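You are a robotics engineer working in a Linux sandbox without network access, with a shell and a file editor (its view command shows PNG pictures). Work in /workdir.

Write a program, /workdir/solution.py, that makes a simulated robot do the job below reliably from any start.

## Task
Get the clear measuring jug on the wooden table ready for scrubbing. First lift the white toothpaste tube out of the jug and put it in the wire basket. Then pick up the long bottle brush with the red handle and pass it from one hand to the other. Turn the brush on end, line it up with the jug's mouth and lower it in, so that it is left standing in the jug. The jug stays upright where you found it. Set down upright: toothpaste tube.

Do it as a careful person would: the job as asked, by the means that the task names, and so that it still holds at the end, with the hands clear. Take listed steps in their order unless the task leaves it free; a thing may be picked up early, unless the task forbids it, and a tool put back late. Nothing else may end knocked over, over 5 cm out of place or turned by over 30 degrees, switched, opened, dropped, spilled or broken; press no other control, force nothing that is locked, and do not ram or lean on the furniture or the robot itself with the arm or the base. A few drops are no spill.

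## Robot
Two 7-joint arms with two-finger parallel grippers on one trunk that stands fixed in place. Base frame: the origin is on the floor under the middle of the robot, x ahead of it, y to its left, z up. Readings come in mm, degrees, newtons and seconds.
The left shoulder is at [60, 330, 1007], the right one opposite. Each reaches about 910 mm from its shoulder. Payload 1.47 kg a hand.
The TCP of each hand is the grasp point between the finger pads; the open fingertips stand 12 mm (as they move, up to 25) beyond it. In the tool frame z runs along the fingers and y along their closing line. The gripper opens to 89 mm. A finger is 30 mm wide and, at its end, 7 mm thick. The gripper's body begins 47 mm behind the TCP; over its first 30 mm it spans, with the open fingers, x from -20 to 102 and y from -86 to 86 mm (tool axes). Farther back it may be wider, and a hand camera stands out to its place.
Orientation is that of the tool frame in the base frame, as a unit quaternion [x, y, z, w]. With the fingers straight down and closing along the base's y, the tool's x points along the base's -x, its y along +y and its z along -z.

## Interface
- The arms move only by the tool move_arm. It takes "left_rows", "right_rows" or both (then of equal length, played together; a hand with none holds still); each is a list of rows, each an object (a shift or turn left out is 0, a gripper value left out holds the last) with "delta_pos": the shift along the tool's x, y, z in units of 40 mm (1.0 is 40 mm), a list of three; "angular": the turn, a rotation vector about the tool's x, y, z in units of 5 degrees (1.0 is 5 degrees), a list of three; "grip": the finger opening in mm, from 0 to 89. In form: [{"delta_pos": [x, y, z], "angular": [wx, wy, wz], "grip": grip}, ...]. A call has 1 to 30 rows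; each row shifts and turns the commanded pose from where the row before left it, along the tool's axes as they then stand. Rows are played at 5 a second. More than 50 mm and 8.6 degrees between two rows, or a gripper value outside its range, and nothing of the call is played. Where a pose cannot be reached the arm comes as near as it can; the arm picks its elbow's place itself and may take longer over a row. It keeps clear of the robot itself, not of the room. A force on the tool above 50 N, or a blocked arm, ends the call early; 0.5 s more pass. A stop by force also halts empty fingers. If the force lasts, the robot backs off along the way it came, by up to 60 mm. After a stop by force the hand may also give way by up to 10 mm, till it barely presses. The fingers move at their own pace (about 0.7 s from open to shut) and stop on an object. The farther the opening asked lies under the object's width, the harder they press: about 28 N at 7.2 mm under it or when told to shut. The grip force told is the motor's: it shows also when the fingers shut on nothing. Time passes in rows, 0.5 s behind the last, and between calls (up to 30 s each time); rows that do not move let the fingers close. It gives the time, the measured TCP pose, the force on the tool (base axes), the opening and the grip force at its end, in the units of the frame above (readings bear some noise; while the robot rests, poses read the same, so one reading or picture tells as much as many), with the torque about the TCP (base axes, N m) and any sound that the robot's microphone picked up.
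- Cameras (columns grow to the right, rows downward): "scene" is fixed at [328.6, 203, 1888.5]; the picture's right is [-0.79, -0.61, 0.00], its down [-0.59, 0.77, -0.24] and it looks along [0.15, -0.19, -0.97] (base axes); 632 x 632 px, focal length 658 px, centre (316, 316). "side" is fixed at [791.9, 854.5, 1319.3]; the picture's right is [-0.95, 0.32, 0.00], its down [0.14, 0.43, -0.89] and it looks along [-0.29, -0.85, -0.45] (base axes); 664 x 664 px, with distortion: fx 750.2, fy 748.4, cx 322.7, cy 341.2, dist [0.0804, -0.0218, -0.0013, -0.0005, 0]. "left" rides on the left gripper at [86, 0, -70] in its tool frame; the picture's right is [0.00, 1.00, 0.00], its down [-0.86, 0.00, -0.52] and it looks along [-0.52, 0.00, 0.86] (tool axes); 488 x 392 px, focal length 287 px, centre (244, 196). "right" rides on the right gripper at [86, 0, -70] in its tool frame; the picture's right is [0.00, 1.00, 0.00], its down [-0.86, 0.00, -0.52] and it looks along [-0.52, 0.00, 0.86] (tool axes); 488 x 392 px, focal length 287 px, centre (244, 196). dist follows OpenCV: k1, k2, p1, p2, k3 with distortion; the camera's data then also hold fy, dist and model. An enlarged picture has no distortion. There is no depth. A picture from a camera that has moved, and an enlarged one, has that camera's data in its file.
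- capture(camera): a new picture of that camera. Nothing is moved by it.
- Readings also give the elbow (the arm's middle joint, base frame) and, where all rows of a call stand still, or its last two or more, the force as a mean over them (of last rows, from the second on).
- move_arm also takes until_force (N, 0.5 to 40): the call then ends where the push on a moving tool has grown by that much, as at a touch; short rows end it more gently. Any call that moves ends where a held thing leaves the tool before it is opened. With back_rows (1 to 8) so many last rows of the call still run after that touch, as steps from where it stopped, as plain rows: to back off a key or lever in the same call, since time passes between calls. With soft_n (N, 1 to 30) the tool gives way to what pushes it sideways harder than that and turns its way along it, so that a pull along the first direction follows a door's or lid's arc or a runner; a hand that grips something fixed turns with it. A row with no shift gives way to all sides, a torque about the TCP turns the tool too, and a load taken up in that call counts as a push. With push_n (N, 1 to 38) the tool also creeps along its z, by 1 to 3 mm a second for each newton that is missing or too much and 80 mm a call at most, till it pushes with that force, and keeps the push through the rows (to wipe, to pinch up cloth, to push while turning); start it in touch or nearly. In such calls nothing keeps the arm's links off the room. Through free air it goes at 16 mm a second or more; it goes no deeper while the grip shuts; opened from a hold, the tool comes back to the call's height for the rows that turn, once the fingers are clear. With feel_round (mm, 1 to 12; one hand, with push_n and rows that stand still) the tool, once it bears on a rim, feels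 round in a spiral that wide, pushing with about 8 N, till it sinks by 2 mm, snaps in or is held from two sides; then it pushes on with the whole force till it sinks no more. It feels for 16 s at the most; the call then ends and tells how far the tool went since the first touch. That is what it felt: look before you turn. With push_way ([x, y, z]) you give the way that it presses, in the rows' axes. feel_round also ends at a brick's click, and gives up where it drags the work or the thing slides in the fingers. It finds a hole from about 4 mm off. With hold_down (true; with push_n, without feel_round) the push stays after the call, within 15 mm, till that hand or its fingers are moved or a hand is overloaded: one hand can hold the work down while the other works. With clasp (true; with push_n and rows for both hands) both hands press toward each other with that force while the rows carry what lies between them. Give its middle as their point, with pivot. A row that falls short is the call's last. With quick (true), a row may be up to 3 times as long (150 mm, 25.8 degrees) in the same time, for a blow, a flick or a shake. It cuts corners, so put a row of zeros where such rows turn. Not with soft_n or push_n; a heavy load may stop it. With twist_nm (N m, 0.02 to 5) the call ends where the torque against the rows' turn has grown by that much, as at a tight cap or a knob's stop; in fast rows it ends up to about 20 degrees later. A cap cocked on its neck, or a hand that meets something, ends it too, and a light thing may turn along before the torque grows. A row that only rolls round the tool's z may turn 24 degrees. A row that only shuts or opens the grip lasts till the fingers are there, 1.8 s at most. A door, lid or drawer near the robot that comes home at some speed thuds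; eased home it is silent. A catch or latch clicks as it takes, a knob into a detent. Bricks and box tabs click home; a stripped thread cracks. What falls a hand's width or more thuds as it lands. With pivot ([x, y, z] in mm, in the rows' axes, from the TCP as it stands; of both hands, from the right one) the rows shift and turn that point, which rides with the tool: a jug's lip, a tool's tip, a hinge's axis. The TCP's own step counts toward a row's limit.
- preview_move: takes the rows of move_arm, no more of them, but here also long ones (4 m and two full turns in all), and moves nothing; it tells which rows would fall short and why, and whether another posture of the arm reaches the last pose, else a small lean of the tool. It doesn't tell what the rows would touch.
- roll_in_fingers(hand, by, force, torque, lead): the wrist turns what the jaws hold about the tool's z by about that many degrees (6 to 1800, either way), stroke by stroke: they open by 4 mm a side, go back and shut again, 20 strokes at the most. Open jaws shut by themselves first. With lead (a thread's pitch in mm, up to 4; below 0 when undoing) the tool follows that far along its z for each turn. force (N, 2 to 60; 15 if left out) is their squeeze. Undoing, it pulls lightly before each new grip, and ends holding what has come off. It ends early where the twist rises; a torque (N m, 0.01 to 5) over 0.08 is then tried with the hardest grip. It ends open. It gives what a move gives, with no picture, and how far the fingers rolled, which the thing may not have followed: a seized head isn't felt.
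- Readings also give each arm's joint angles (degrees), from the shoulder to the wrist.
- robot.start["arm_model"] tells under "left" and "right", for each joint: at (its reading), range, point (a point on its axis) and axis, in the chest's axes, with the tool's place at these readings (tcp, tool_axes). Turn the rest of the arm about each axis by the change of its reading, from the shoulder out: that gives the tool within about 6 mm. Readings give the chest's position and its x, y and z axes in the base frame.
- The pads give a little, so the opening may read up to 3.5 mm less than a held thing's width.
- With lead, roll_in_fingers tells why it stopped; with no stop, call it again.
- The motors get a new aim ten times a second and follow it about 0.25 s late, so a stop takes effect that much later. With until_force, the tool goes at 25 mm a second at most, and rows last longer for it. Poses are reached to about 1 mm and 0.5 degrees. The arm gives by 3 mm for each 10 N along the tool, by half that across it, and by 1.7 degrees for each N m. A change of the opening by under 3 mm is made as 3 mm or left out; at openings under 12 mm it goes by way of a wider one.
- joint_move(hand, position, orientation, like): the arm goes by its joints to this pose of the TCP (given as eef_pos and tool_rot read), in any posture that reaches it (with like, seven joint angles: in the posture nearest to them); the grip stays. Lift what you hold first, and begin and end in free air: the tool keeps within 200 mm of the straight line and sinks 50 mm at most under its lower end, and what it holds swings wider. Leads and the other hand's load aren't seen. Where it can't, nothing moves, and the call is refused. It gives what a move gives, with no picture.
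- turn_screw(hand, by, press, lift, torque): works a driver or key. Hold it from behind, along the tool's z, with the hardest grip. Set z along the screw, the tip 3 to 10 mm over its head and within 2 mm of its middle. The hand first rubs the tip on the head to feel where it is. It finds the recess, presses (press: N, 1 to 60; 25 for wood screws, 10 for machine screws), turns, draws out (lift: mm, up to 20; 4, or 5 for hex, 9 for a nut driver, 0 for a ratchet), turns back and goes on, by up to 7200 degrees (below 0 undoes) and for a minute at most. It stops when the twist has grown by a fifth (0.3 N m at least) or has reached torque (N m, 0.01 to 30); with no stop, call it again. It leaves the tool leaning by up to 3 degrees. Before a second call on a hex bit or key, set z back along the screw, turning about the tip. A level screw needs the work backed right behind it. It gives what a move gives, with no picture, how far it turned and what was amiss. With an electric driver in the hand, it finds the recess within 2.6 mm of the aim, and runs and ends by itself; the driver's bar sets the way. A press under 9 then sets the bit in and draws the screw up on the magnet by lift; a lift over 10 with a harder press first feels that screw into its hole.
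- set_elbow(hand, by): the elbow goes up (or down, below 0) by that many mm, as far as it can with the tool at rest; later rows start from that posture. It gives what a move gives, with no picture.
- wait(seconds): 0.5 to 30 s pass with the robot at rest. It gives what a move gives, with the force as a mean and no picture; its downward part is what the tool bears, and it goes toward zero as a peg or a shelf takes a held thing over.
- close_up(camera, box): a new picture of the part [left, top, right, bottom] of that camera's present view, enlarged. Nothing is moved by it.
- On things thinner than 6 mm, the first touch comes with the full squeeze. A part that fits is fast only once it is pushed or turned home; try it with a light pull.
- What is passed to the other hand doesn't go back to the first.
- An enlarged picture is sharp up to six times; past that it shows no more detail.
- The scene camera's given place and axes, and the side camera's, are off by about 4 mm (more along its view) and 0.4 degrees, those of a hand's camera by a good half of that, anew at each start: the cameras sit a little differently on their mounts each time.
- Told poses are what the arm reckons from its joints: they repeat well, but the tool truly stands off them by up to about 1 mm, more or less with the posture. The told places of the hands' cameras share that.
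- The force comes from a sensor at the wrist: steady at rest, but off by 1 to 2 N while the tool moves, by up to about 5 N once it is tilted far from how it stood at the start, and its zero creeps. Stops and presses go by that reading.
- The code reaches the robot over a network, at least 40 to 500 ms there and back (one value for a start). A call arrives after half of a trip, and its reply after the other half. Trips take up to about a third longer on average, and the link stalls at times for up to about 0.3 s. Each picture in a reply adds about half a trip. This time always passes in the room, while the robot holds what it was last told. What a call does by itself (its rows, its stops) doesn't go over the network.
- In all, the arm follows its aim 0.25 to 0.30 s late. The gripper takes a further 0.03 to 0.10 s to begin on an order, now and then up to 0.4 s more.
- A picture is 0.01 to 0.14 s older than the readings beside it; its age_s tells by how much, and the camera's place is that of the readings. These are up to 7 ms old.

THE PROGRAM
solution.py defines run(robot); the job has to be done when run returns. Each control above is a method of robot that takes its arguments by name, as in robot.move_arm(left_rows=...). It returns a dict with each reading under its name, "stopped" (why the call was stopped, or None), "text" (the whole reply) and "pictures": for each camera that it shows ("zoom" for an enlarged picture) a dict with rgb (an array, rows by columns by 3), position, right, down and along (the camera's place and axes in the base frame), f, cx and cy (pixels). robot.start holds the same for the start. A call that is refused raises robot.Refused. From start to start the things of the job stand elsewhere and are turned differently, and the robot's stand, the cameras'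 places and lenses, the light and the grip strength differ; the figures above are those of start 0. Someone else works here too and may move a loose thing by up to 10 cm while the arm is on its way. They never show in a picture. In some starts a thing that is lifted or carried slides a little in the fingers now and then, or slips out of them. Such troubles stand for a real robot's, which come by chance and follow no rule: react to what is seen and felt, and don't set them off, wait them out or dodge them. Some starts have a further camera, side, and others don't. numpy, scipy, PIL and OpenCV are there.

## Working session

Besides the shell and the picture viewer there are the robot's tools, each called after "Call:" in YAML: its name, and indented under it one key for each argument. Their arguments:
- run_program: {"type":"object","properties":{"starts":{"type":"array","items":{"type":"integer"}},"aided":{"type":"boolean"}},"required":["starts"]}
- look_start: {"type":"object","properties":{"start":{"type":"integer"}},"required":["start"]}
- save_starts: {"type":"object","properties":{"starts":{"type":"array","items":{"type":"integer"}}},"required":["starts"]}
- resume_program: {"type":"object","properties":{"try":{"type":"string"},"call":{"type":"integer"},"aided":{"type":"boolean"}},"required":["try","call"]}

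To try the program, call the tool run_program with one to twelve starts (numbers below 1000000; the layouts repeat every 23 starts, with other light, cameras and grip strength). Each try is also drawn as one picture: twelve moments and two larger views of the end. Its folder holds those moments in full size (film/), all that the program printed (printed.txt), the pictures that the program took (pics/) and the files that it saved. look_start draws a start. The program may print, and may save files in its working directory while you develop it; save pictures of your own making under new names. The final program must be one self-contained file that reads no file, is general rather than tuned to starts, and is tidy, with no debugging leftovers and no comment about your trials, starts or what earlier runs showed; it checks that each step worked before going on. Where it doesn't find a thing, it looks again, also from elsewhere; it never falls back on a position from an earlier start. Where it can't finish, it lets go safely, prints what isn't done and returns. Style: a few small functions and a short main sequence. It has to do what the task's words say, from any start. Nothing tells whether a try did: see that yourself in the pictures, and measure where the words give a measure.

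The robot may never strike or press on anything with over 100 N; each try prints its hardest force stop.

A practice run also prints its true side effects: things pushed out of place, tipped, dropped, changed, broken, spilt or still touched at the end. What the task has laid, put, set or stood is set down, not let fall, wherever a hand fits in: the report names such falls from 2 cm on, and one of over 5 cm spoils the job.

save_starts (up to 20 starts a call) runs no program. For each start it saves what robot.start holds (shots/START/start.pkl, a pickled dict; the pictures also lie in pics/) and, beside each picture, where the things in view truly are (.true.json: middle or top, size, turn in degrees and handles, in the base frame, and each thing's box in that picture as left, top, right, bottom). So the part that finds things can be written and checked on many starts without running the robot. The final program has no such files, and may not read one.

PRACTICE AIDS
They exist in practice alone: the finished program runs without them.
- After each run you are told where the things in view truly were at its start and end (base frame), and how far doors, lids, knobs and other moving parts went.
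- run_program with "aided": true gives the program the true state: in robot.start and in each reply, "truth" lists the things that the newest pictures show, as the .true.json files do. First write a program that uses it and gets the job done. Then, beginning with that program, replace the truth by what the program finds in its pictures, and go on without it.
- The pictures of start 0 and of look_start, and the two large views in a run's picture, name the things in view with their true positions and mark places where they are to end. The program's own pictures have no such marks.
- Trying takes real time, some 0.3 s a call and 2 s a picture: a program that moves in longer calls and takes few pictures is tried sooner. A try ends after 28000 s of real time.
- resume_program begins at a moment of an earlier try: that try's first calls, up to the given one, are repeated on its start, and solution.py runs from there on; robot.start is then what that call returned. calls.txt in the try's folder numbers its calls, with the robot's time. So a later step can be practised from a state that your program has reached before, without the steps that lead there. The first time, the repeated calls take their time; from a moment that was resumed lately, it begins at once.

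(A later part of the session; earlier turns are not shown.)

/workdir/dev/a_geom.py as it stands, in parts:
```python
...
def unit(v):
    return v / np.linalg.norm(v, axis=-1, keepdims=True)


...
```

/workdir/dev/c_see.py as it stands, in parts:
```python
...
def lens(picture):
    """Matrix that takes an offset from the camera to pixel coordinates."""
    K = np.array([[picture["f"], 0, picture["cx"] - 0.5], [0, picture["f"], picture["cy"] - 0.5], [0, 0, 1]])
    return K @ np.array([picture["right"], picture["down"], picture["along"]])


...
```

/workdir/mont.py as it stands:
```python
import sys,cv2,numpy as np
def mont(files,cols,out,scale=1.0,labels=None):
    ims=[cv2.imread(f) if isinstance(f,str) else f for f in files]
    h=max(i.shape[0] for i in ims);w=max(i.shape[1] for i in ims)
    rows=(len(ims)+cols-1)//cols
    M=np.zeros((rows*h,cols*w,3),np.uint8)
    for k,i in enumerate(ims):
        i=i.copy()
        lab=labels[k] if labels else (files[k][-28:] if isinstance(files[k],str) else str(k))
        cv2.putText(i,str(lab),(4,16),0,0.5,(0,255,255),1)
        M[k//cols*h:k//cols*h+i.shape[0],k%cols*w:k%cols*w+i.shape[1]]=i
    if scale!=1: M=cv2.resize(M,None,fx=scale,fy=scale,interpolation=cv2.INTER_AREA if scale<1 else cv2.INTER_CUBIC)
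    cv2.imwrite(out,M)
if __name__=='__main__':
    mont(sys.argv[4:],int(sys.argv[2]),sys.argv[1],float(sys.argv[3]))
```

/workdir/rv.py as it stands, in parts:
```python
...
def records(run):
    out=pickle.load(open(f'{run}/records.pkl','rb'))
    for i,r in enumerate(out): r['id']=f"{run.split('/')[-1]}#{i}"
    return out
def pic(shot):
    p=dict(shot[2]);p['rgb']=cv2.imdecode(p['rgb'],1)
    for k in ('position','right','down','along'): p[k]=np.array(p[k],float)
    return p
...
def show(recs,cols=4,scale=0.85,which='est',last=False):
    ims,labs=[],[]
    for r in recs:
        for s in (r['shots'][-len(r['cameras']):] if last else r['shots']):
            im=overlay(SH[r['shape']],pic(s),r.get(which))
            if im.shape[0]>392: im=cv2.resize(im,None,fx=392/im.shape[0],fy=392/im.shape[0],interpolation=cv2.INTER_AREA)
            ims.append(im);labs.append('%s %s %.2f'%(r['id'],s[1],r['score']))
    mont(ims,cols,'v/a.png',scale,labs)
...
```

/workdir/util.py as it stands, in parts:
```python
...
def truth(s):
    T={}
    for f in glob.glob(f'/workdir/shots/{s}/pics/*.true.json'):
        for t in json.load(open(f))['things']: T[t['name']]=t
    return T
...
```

View /workdir/v/a.png

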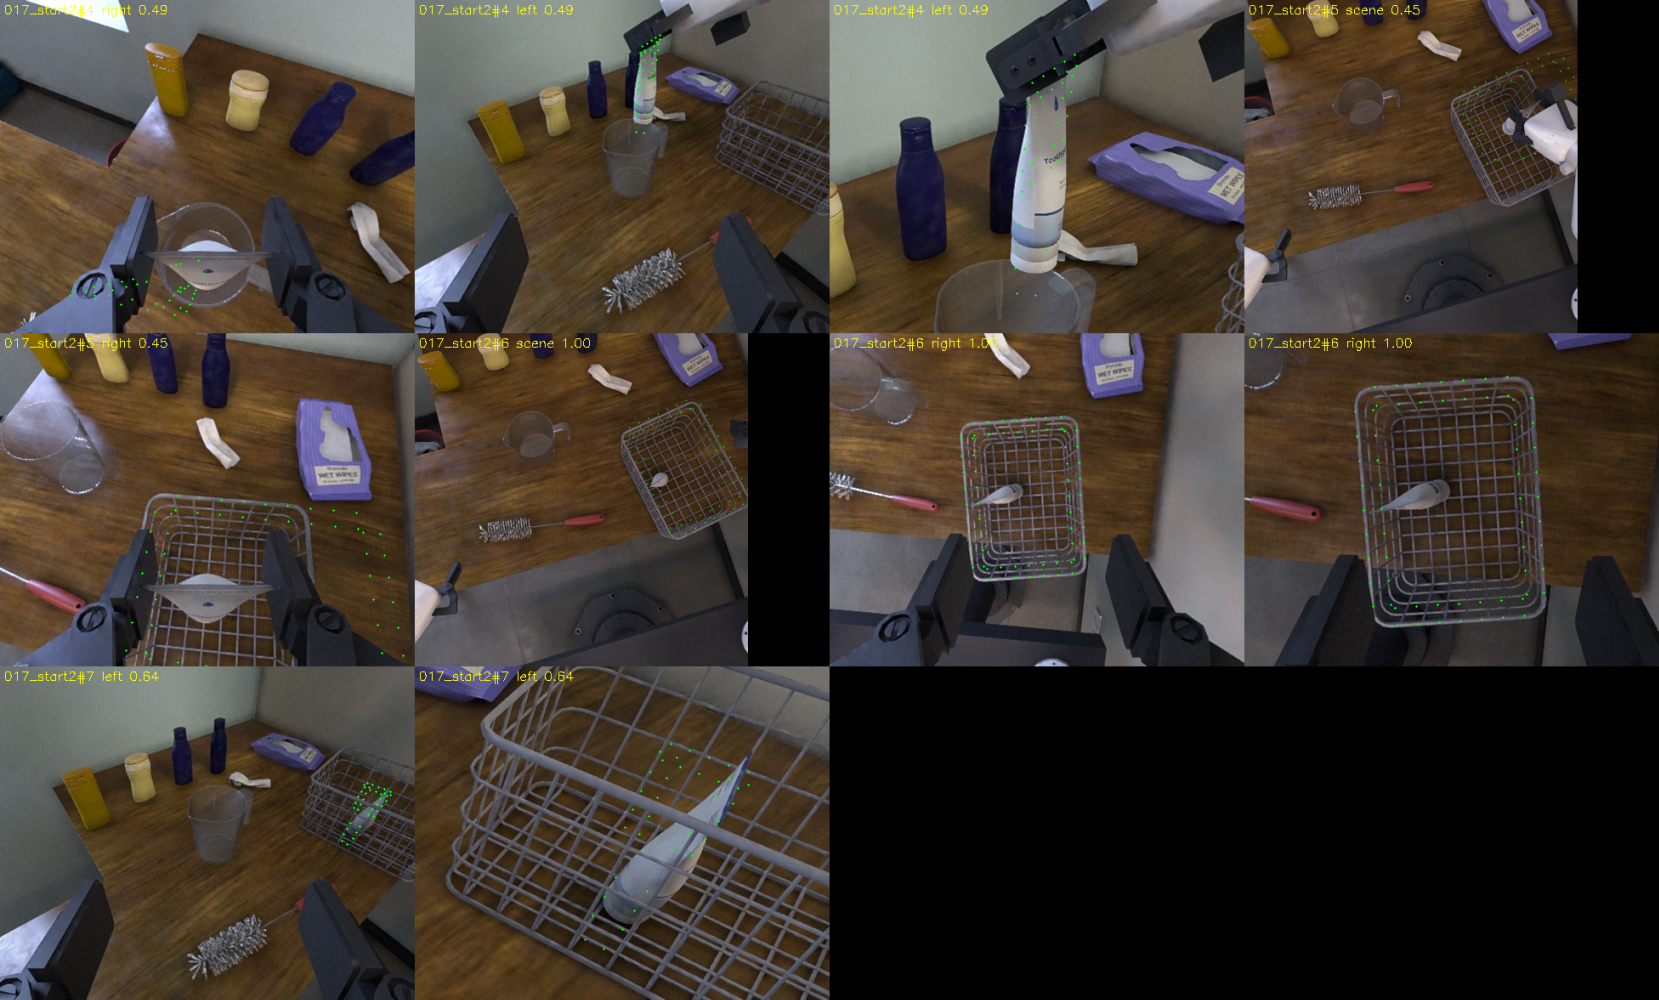

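```bash
cd /workdir && python3 - <<'E'
from rv import *
for s in (0,2):
    R=records(f'runs/017_start{s}')
    for i in (4,5,6,7,8,15): print(s,i,R[i]['truth']['toothpaste tube'])
print(R[6]['truth']['basket'])
E
python3 mont.py v/a.png 2 1 runs/017_start2/film/03_29s.png runs/017_start2/film/04_43s.png runs/017_start2/film/11_124s.png runs/017_start0/film/11*.png
```

```text
0 4 {'name': 'toothpaste tube', 'centre': [715.0, 120.0, 1024.0], 'size': [56.0, 36.0, 165.0], 'yaw': -66.0, 'tilt': 0, 'foot_top_z': [941.0, 1106.0]}
0 5 {'name': 'toothpaste tube', 'centre': [522.0, -268.0, 1024.0], 'size': [56.0, 36.0, 165.0], 'yaw': -82.0, 'tilt': 0, 'foot_top_z': [942.0, 1107.0]}
0 6 {'name': 'toothpaste tube', 'centre': [521.0, -270.0, 837.0], 'size': [56.0, 36.0, 165.0], 'yaw': -82.0, 'tilt': 0, 'foot_top_z': [755.0, 920.0]}
0 7 {'name': 'toothpaste tube', 'centre': [521.0, -270.0, 837.0], 'size': [56.0, 36.0, 165.0], 'yaw': -82.0, 'tilt': 0, 'foot_top_z': [755.0, 920.0]}
0 8 {'name': 'toothpaste tube', 'centre': [521.0, -270.0, 837.0], 'size': [56.0, 36.0, 165.0], 'yaw': -82.0, 'tilt': 0, 'foot_top_z': [755.0, 920.0]}
0 15 {'name': 'toothpaste tube', 'centre': [521.0, -270.0, 837.0], 'size': [56.0, 36.0, 165.0], 'yaw': -82.0, 'tilt': 0, 'foot_top_z': [755.0, 920.0]}
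2 4 {'name': 'toothpaste tube', 'centre': [713.0, 108.0, 1024.0], 'size': [56.0, 36.0, 165.0], 'yaw': -67.0, 'tilt': 1, 'foot_top_z': [941.0, 1107.0]}
2 5 {'name': 'toothpaste tube', 'centre': [550.0, -204.0, 1025.0], 'size': [56.0, 36.0, 165.0], 'yaw': -76.0, 'tilt': 1, 'foot_top_z': [942.0, 1108.0]}
2 6 {'name': 'toothpaste tube', 'centre': [535.0, -168.0, 838.0], 'size': [56.0, 36.0, 165.0], 'yaw': -73.0, 'tilt': 21, 'foot_top_z': [750.0, 926.0]}
2 7 {'name': 'toothpaste tube', 'centre': [535.0, -168.0, 838.0], 'size': [56.0, 36.0, 165.0], 'yaw': -73.0, 'tilt': 21, 'foot_top_z': [750.0, 926.0]}
2 8 {'name': 'toothpaste tube', 'centre': [535.0, -168.0, 838.0], 'size': [56.0, 36.0, 165.0], 'yaw': -73.0, 'tilt': 21, 'foot_top_z': [750.0, 926.0]}
2 15 {'name': 'toothpaste tube', 'centre': [535.0, -168.0, 838.0], 'size': [56.0, 36.0, 165.0], 'yaw': -73.0, 'tilt': 21, 'foot_top_z': [750.0, 926.0]}
{'name': 'basket', 'top': [536.0, -222.0, 755.0], 'size': [260.0, 180.0], 'yaw': -171.0}
```

View /workdir/runs/017_start2/film.png

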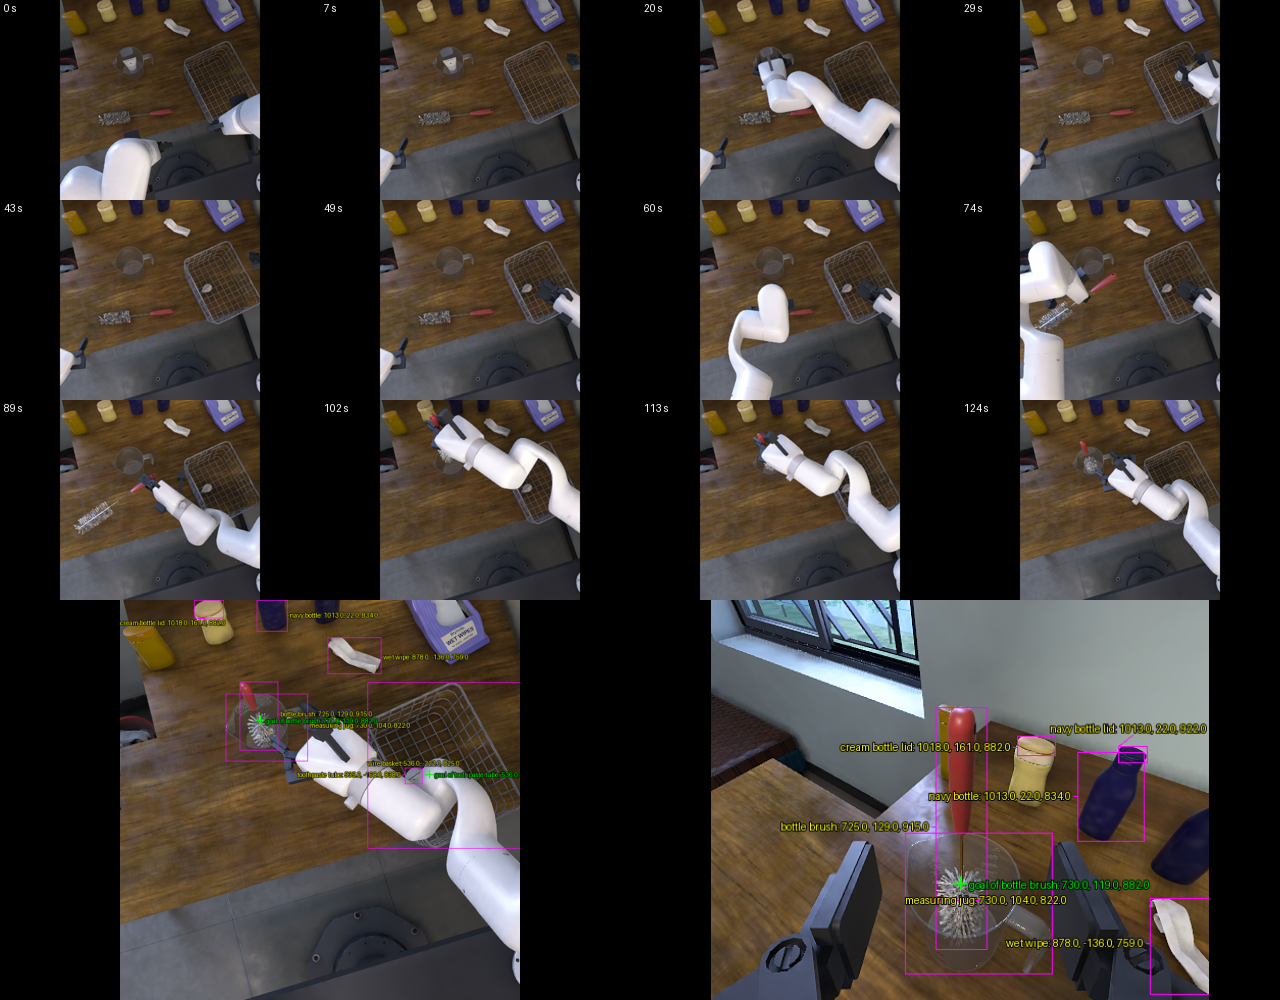

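```bash
cd /workdir && grep -l "left the tool" runs/*/log.txt runs/*/printed.txt 2>/dev/null; grep -H "left the tool" runs/*/log.txt runs/*/printed.txt 2>/dev/null | cut -c1-150; python3 - <<'E'
from rv import *
for run in sorted(glob.glob('runs/01[67]*')):
    R=records(run);T=R[-1]['truth']
    print(run,T['toothpaste tube']['centre'],T['toothpaste tube']['tilt'],T['bottle brush']['centre'],T['bottle brush'].get('tilt'),T['measuring jug']['centre'],T['measuring jug']['tilt'])
for k,v in T.items(): print(v)
E
```

```text
runs/017_start0/log.txt
runs/017_start2/log.txt
runs/017_start7/log.txt
runs/005_start0/printed.txt
runs/006_start0/printed.txt
runs/007_start0/printed.txt
runs/007_start1/printed.txt
runs/009_start1/printed.txt
runs/011_start0/printed.txt
runs/011_start1/printed.txt
runs/014_start4/printed.txt
runs/017_start0/log.txt:move_arm right t 27.1 [ 525.1 -267.5  949.4] F [0.3 0.6 0.8] op 48.8 0.0 q [ 40 -10 -28 163  13 -30 -13] out 161 stopped in ro
runs/017_start2/log.txt:move_arm right t 35.1 [ 552.8 -206.   932.7] F [-0.1  1.3  2.3] op 48.8 0.0 q [ 51   2 -38 156  -3 -32   3] out 119 stopped in
runs/017_start7/log.txt:move_arm left t 71.5 [574.2 252.3 945.5] F [-0.2 -0.2  0.1] op 0.0 21.4 q [  8  11   1 108   0  62  90] out 154 stopped in row
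runs/005_start0/printed.txt:move_arm left t 43.7 [ 597.2  179.8 1029.1] F [0.  0.1 0.1] op 0.0 20.6 q [ 18  16  -3  86   1  78 -60] out 98 stopped in 
runs/006_start0/printed.txt:move_arm left t 47.4 [597.7 180.1 961.1] F [0.2 0.  0.2] op 0.0 20.5 q [ 19  17  -4  96   1  67 -60] out 96 stopped in row
runs/007_start0/printed.txt:move_arm right t 17.5 [730.6 131.4 990.6] F [0.5 0.6 0.9] op 48.8 0.0 q [ 35  44   3  69 -60  26  71] out -19 stopped in r
runs/007_start1/printed.txt:move_arm right t 17.8 [679.9  -5.1 986.5] F [0.6 0.7 0.8] op 50.0 0.0 q [ 28  22  -1 102 -82  15  93] out 57 stopped in ro
runs/009_start1/printed.txt:908 50 20 open 55.1 17.8 -> 49.1 0.1 rise 0.0 0 -90.0 [0.4 1.  0.6] stopped in row 2 (right hand): the held thing left the
runs/009_start1/printed.txt:902 50 20 open 55.1 18.1 -> 50.0 0.1 rise 0.0 0 -88.0 [0.2 1.  0.3] stopped in row 3 (right hand): the held thing left the
runs/009_start1/printed.txt:908 50 20 open 55.1 17.9 -> 49.1 0.1 rise 0.0 0 -88.0 [0.5 0.9 0.4] stopped in row 2 (right hand): the held thing left the
runs/009_start1/printed.txt:902 0 20 open 55.1 25.6 -> 0.0 18.0 rise 0.0 0 -85.0 [0.4 1.1 0.3] stopped in row 2 (right hand): the held thing left the 
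runs/009_start1/printed.txt:912 0 20 open 55.6 26.2 -> 29.2 3.1 rise 0.0 2 -86.0 [0.4 0.8 0.5] stopped in row 3 (right hand): the held thing left the 
runs/011_start0/printed.txt:move_arm right t 17.3 [729.9 129.6 985. ] F [0.6 0.5 0.8] op 48.8 0.0 q [ 36  45   1  70 -61  26  73] out -21 stopped in r
runs/011_start0/printed.txt:move_arm right t 29.6 [731.9 130.  990. ] F [0.3 0.6 1.1] op 48.8 0.1 q [ 33  44   4  71 -60  21  68] out -11 stopped in r
runs/011_start1/printed.txt:joint_move left t 51.4 [ 595.1  114.7 1028.8] F [ 0.1 -1.2  0.3] op 0.0 18.6 q [ 15  31   2  64  12  96 -39] out 84 stoppe
runs/014_start4/printed.txt:joint_move right t 20.6 [ 753.3   38.7 1112.8] F [-2.7  1.9 -2.4] M [ -4. -36. -24.] op 48.8 0.0 q [ 15  31  16  78 -31  1
runs/016_start5 [616.0, -267.0, 837.0] 0 [784.0, 94.0, 916.0] 95 [780.0, 81.0, 822.0] 0
runs/017_start0 [521.0, -270.0, 837.0] 0 [724.0, 139.0, 915.0] 95 [730.0, 116.0, 822.0] 0
runs/017_start1 [584.0, -398.0, 837.0] 0 [673.0, 8.0, 915.0] 95 [680.0, -20.0, 822.0] 0
runs/017_start10 [526.0, -207.0, 837.0] 0 [724.0, 80.0, 915.0] 95 [730.0, 59.0, 822.0] 0
runs/017_start2 [535.0, -168.0, 838.0] 21 [725.0, 129.0, 915.0] 95 [730.0, 104.0, 822.0] 0
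runs/017_start3 [593.0, -196.0, 837.0] 0 [726.0, 136.0, 915.0] 95 [730.0, 118.0, 822.0] 0
runs/017_start6 [600.0, -361.0, 837.0] 0 [728.0, 117.0, 915.0] 95 [730.0, 93.0, 822.0] 0
runs/017_start7 [591.0, -94.0, 837.0] 0 [729.0, 134.0, 915.0] 95 [730.0, 115.0, 822.0] 0
runs/017_start9 [638.0, -317.0, 837.0] 0 [775.0, 76.0, 915.0] 95 [780.0, 56.0, 822.0] 0
{'name': 'toothpaste tube', 'centre': [638.0, -317.0, 837.0], 'size': [56.0, 36.0, 165.0], 'yaw': -89.0, 'tilt': 0, 'foot_top_z': [755.0, 920.0]}
{'name': 'basket', 'top': [620.0, -336.0, 755.0], 'size': [260.0, 180.0], 'yaw': -107.0}
{'name': 'bottle brush', 'centre': [775.0, 76.0, 915.0], 'size': [328.0, 58.0, 65.0], 'yaw': -73.0, 'tilt': 95, 'foot_top_z': [749.0, 1082.0], 'handles': [[778.0, 67.0, 1029.0]]}
{'name': 'measuring jug', 'centre': [780.0, 56.0, 822.0], 'size': [173.0, 120.0, 145.0], 'yaw': -90.0, 'tilt': 0, 'foot_top_z': [750.0, 895.0], 'handles': [[780.0, -24.0, 830.0]]}
{'name': 'wire basket', 'centre': [620.0, -336.0, 825.0], 'size': [300.0, 220.0, 150.0], 'yaw': -107.0, 'tilt': 0, 'foot_top_z': [750.0, 900.0]}
{'name': 'navy bottle lid', 'centre': [1044.0, -155.0, 922.0], 'handles': [[1029.0, -156.0, 921.0]], 'moves': 'turns', 'axis': [-0.07, 1.0, 0.0], 'pivot': [1061.0, -154.0, 919.0], 'now': -0.0, 'shut_open': [0.0, 150.0]}
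{'name': 'cream bottle lid', 'centre': [1068.0, 113.0, 882.0], 'handles': [[1049.0, 112.0, 878.0]], 'moves': 'turns', 'axis': [-0.05, 1.0, 0.0], 'pivot': [1087.0, 114.0, 876.0], 'now': -0.0, 'shut_open': [0.0, 150.0]}
{'name': 'yellow bottle lid', 'centre': [1044.0, 266.0, 907.0], 'handles': [[1030.0, 265.0, 906.0]], 'moves': 'turns', 'axis': [-0.03, 1.0, 0.0], 'pivot': [1058.0, 266.0, 904.0], 'now': -0.0, 'shut_open': [0.0, 150.0]}
{'name': 'navy bottle', 'centre': [1063.0, -26.0, 834.0], 'size': [61.0, 39.0, 169.0], 'yaw': -98.0, 'tilt': 0, 'foot_top_z': [750.0, 919.0]}
{'name': 'cream bottle', 'centre': [1068.0, 113.0, 813.0], 'size': [70.0, 41.0, 126.0], 'yaw': -87.0, 'tilt': 0, 'foot_top_z': [750.0, 876.0]}
{'name': 'wet wipe', 'centre': [928.0, -186.0, 759.0], 'corners': [[984.0, -149.0, 756.0], [959.0, -135.0, 774.0], [868.0, -226.0, 752.0], [895.0, -250.0, 761.0]], 'top_z': 780.0, 'own_corners': [[940.0, -167.0, 756.0], [975.0, -145.0, 753.0], [880.0, -233.0, 772.0], [888.0, -245.0, 750.0]], 'lies_open': 0.27}
{'name': 'yellow bottle', 'centre': [1044.0, 266.0, 827.0], 'size': [69.0, 37.0, 154.0], 'yaw': -88.0, 'tilt': 0, 'foot_top_z': [750.0, 904.0]}
```

```bash
cd /workdir
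python3 - <<'E'
from rv import *
rs=[]
for run in sorted(glob.glob('runs/01[67]*')):
    for r in records(run):
        if r['true'] and np.linalg.norm(r['est'][0]-r['true'][0])>150: rs.append(r); print(r['id'],r['shape'],r['score'])
show(rs,cols=3,scale=1,which='true')
E
```

```text
016_start5#1 toothpaste tube 0.54664093
016_start5#7 jug 0.3201071
```

View /workdir/v/a.png

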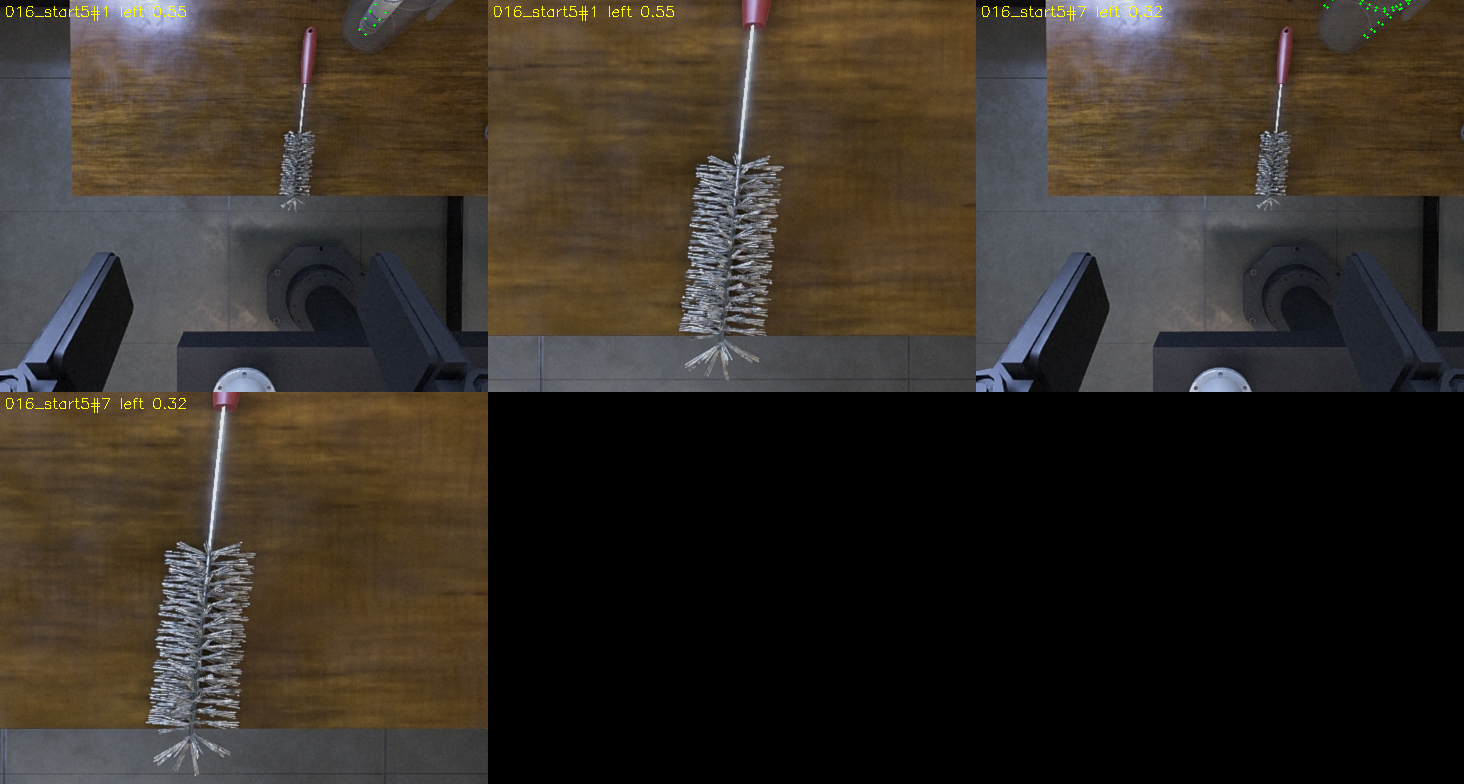

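```bash
cd /workdir && cat > t5.py <<'E'
from rv import *
# rectify tube views: plane through the axis, facing the camera
def rect(p,pose,k=3):
    P,R=pose;across=unit(np.cross(R[:,2],P-p['position']))
    A,Z=np.meshgrid(np.arange(-45,45,1/k),np.arange(180,-20,-1/k))
    X=P+A[...,None]*across+Z[...,None]*R[:,2]-p['position']
    u=X@lens(p).T
    im=cv2.remap(p['rgb'][:,:,::-1].copy(),(u[...,0]/u[...,2]).astype(np.float32),(u[...,1]/u[...,2]).astype(np.float32),cv2.INTER_CUBIC)
    for z in range(0,181,20):
        for a in range(-40,41,10): cv2.circle(im,(int((a+45)*k),int((180-z)*k)),1,(0,255,0),-1)
    return im,'%.0f el%.0f'%(np.degrees(np.arccos(abs(across@R[:,1]))),np.degrees(np.arcsin(unit(p['position']-P-80*R[:,2])@R[:,2])))
ims,labs=[],[]
for run,i in (('017_start2',4),('017_start0',4),('017_start1',4),('017_start0',1),('017_start0',2),('017_start0',7)):
    r=records('runs/'+run)[i];im,l=rect(pic(r['shots'][-1]),r['true']);ims.append(im);labs.append(l)
mont(ims,6,'v/a.png',1,labs)
E
python3 t5.py
```

```text
(no output)
```

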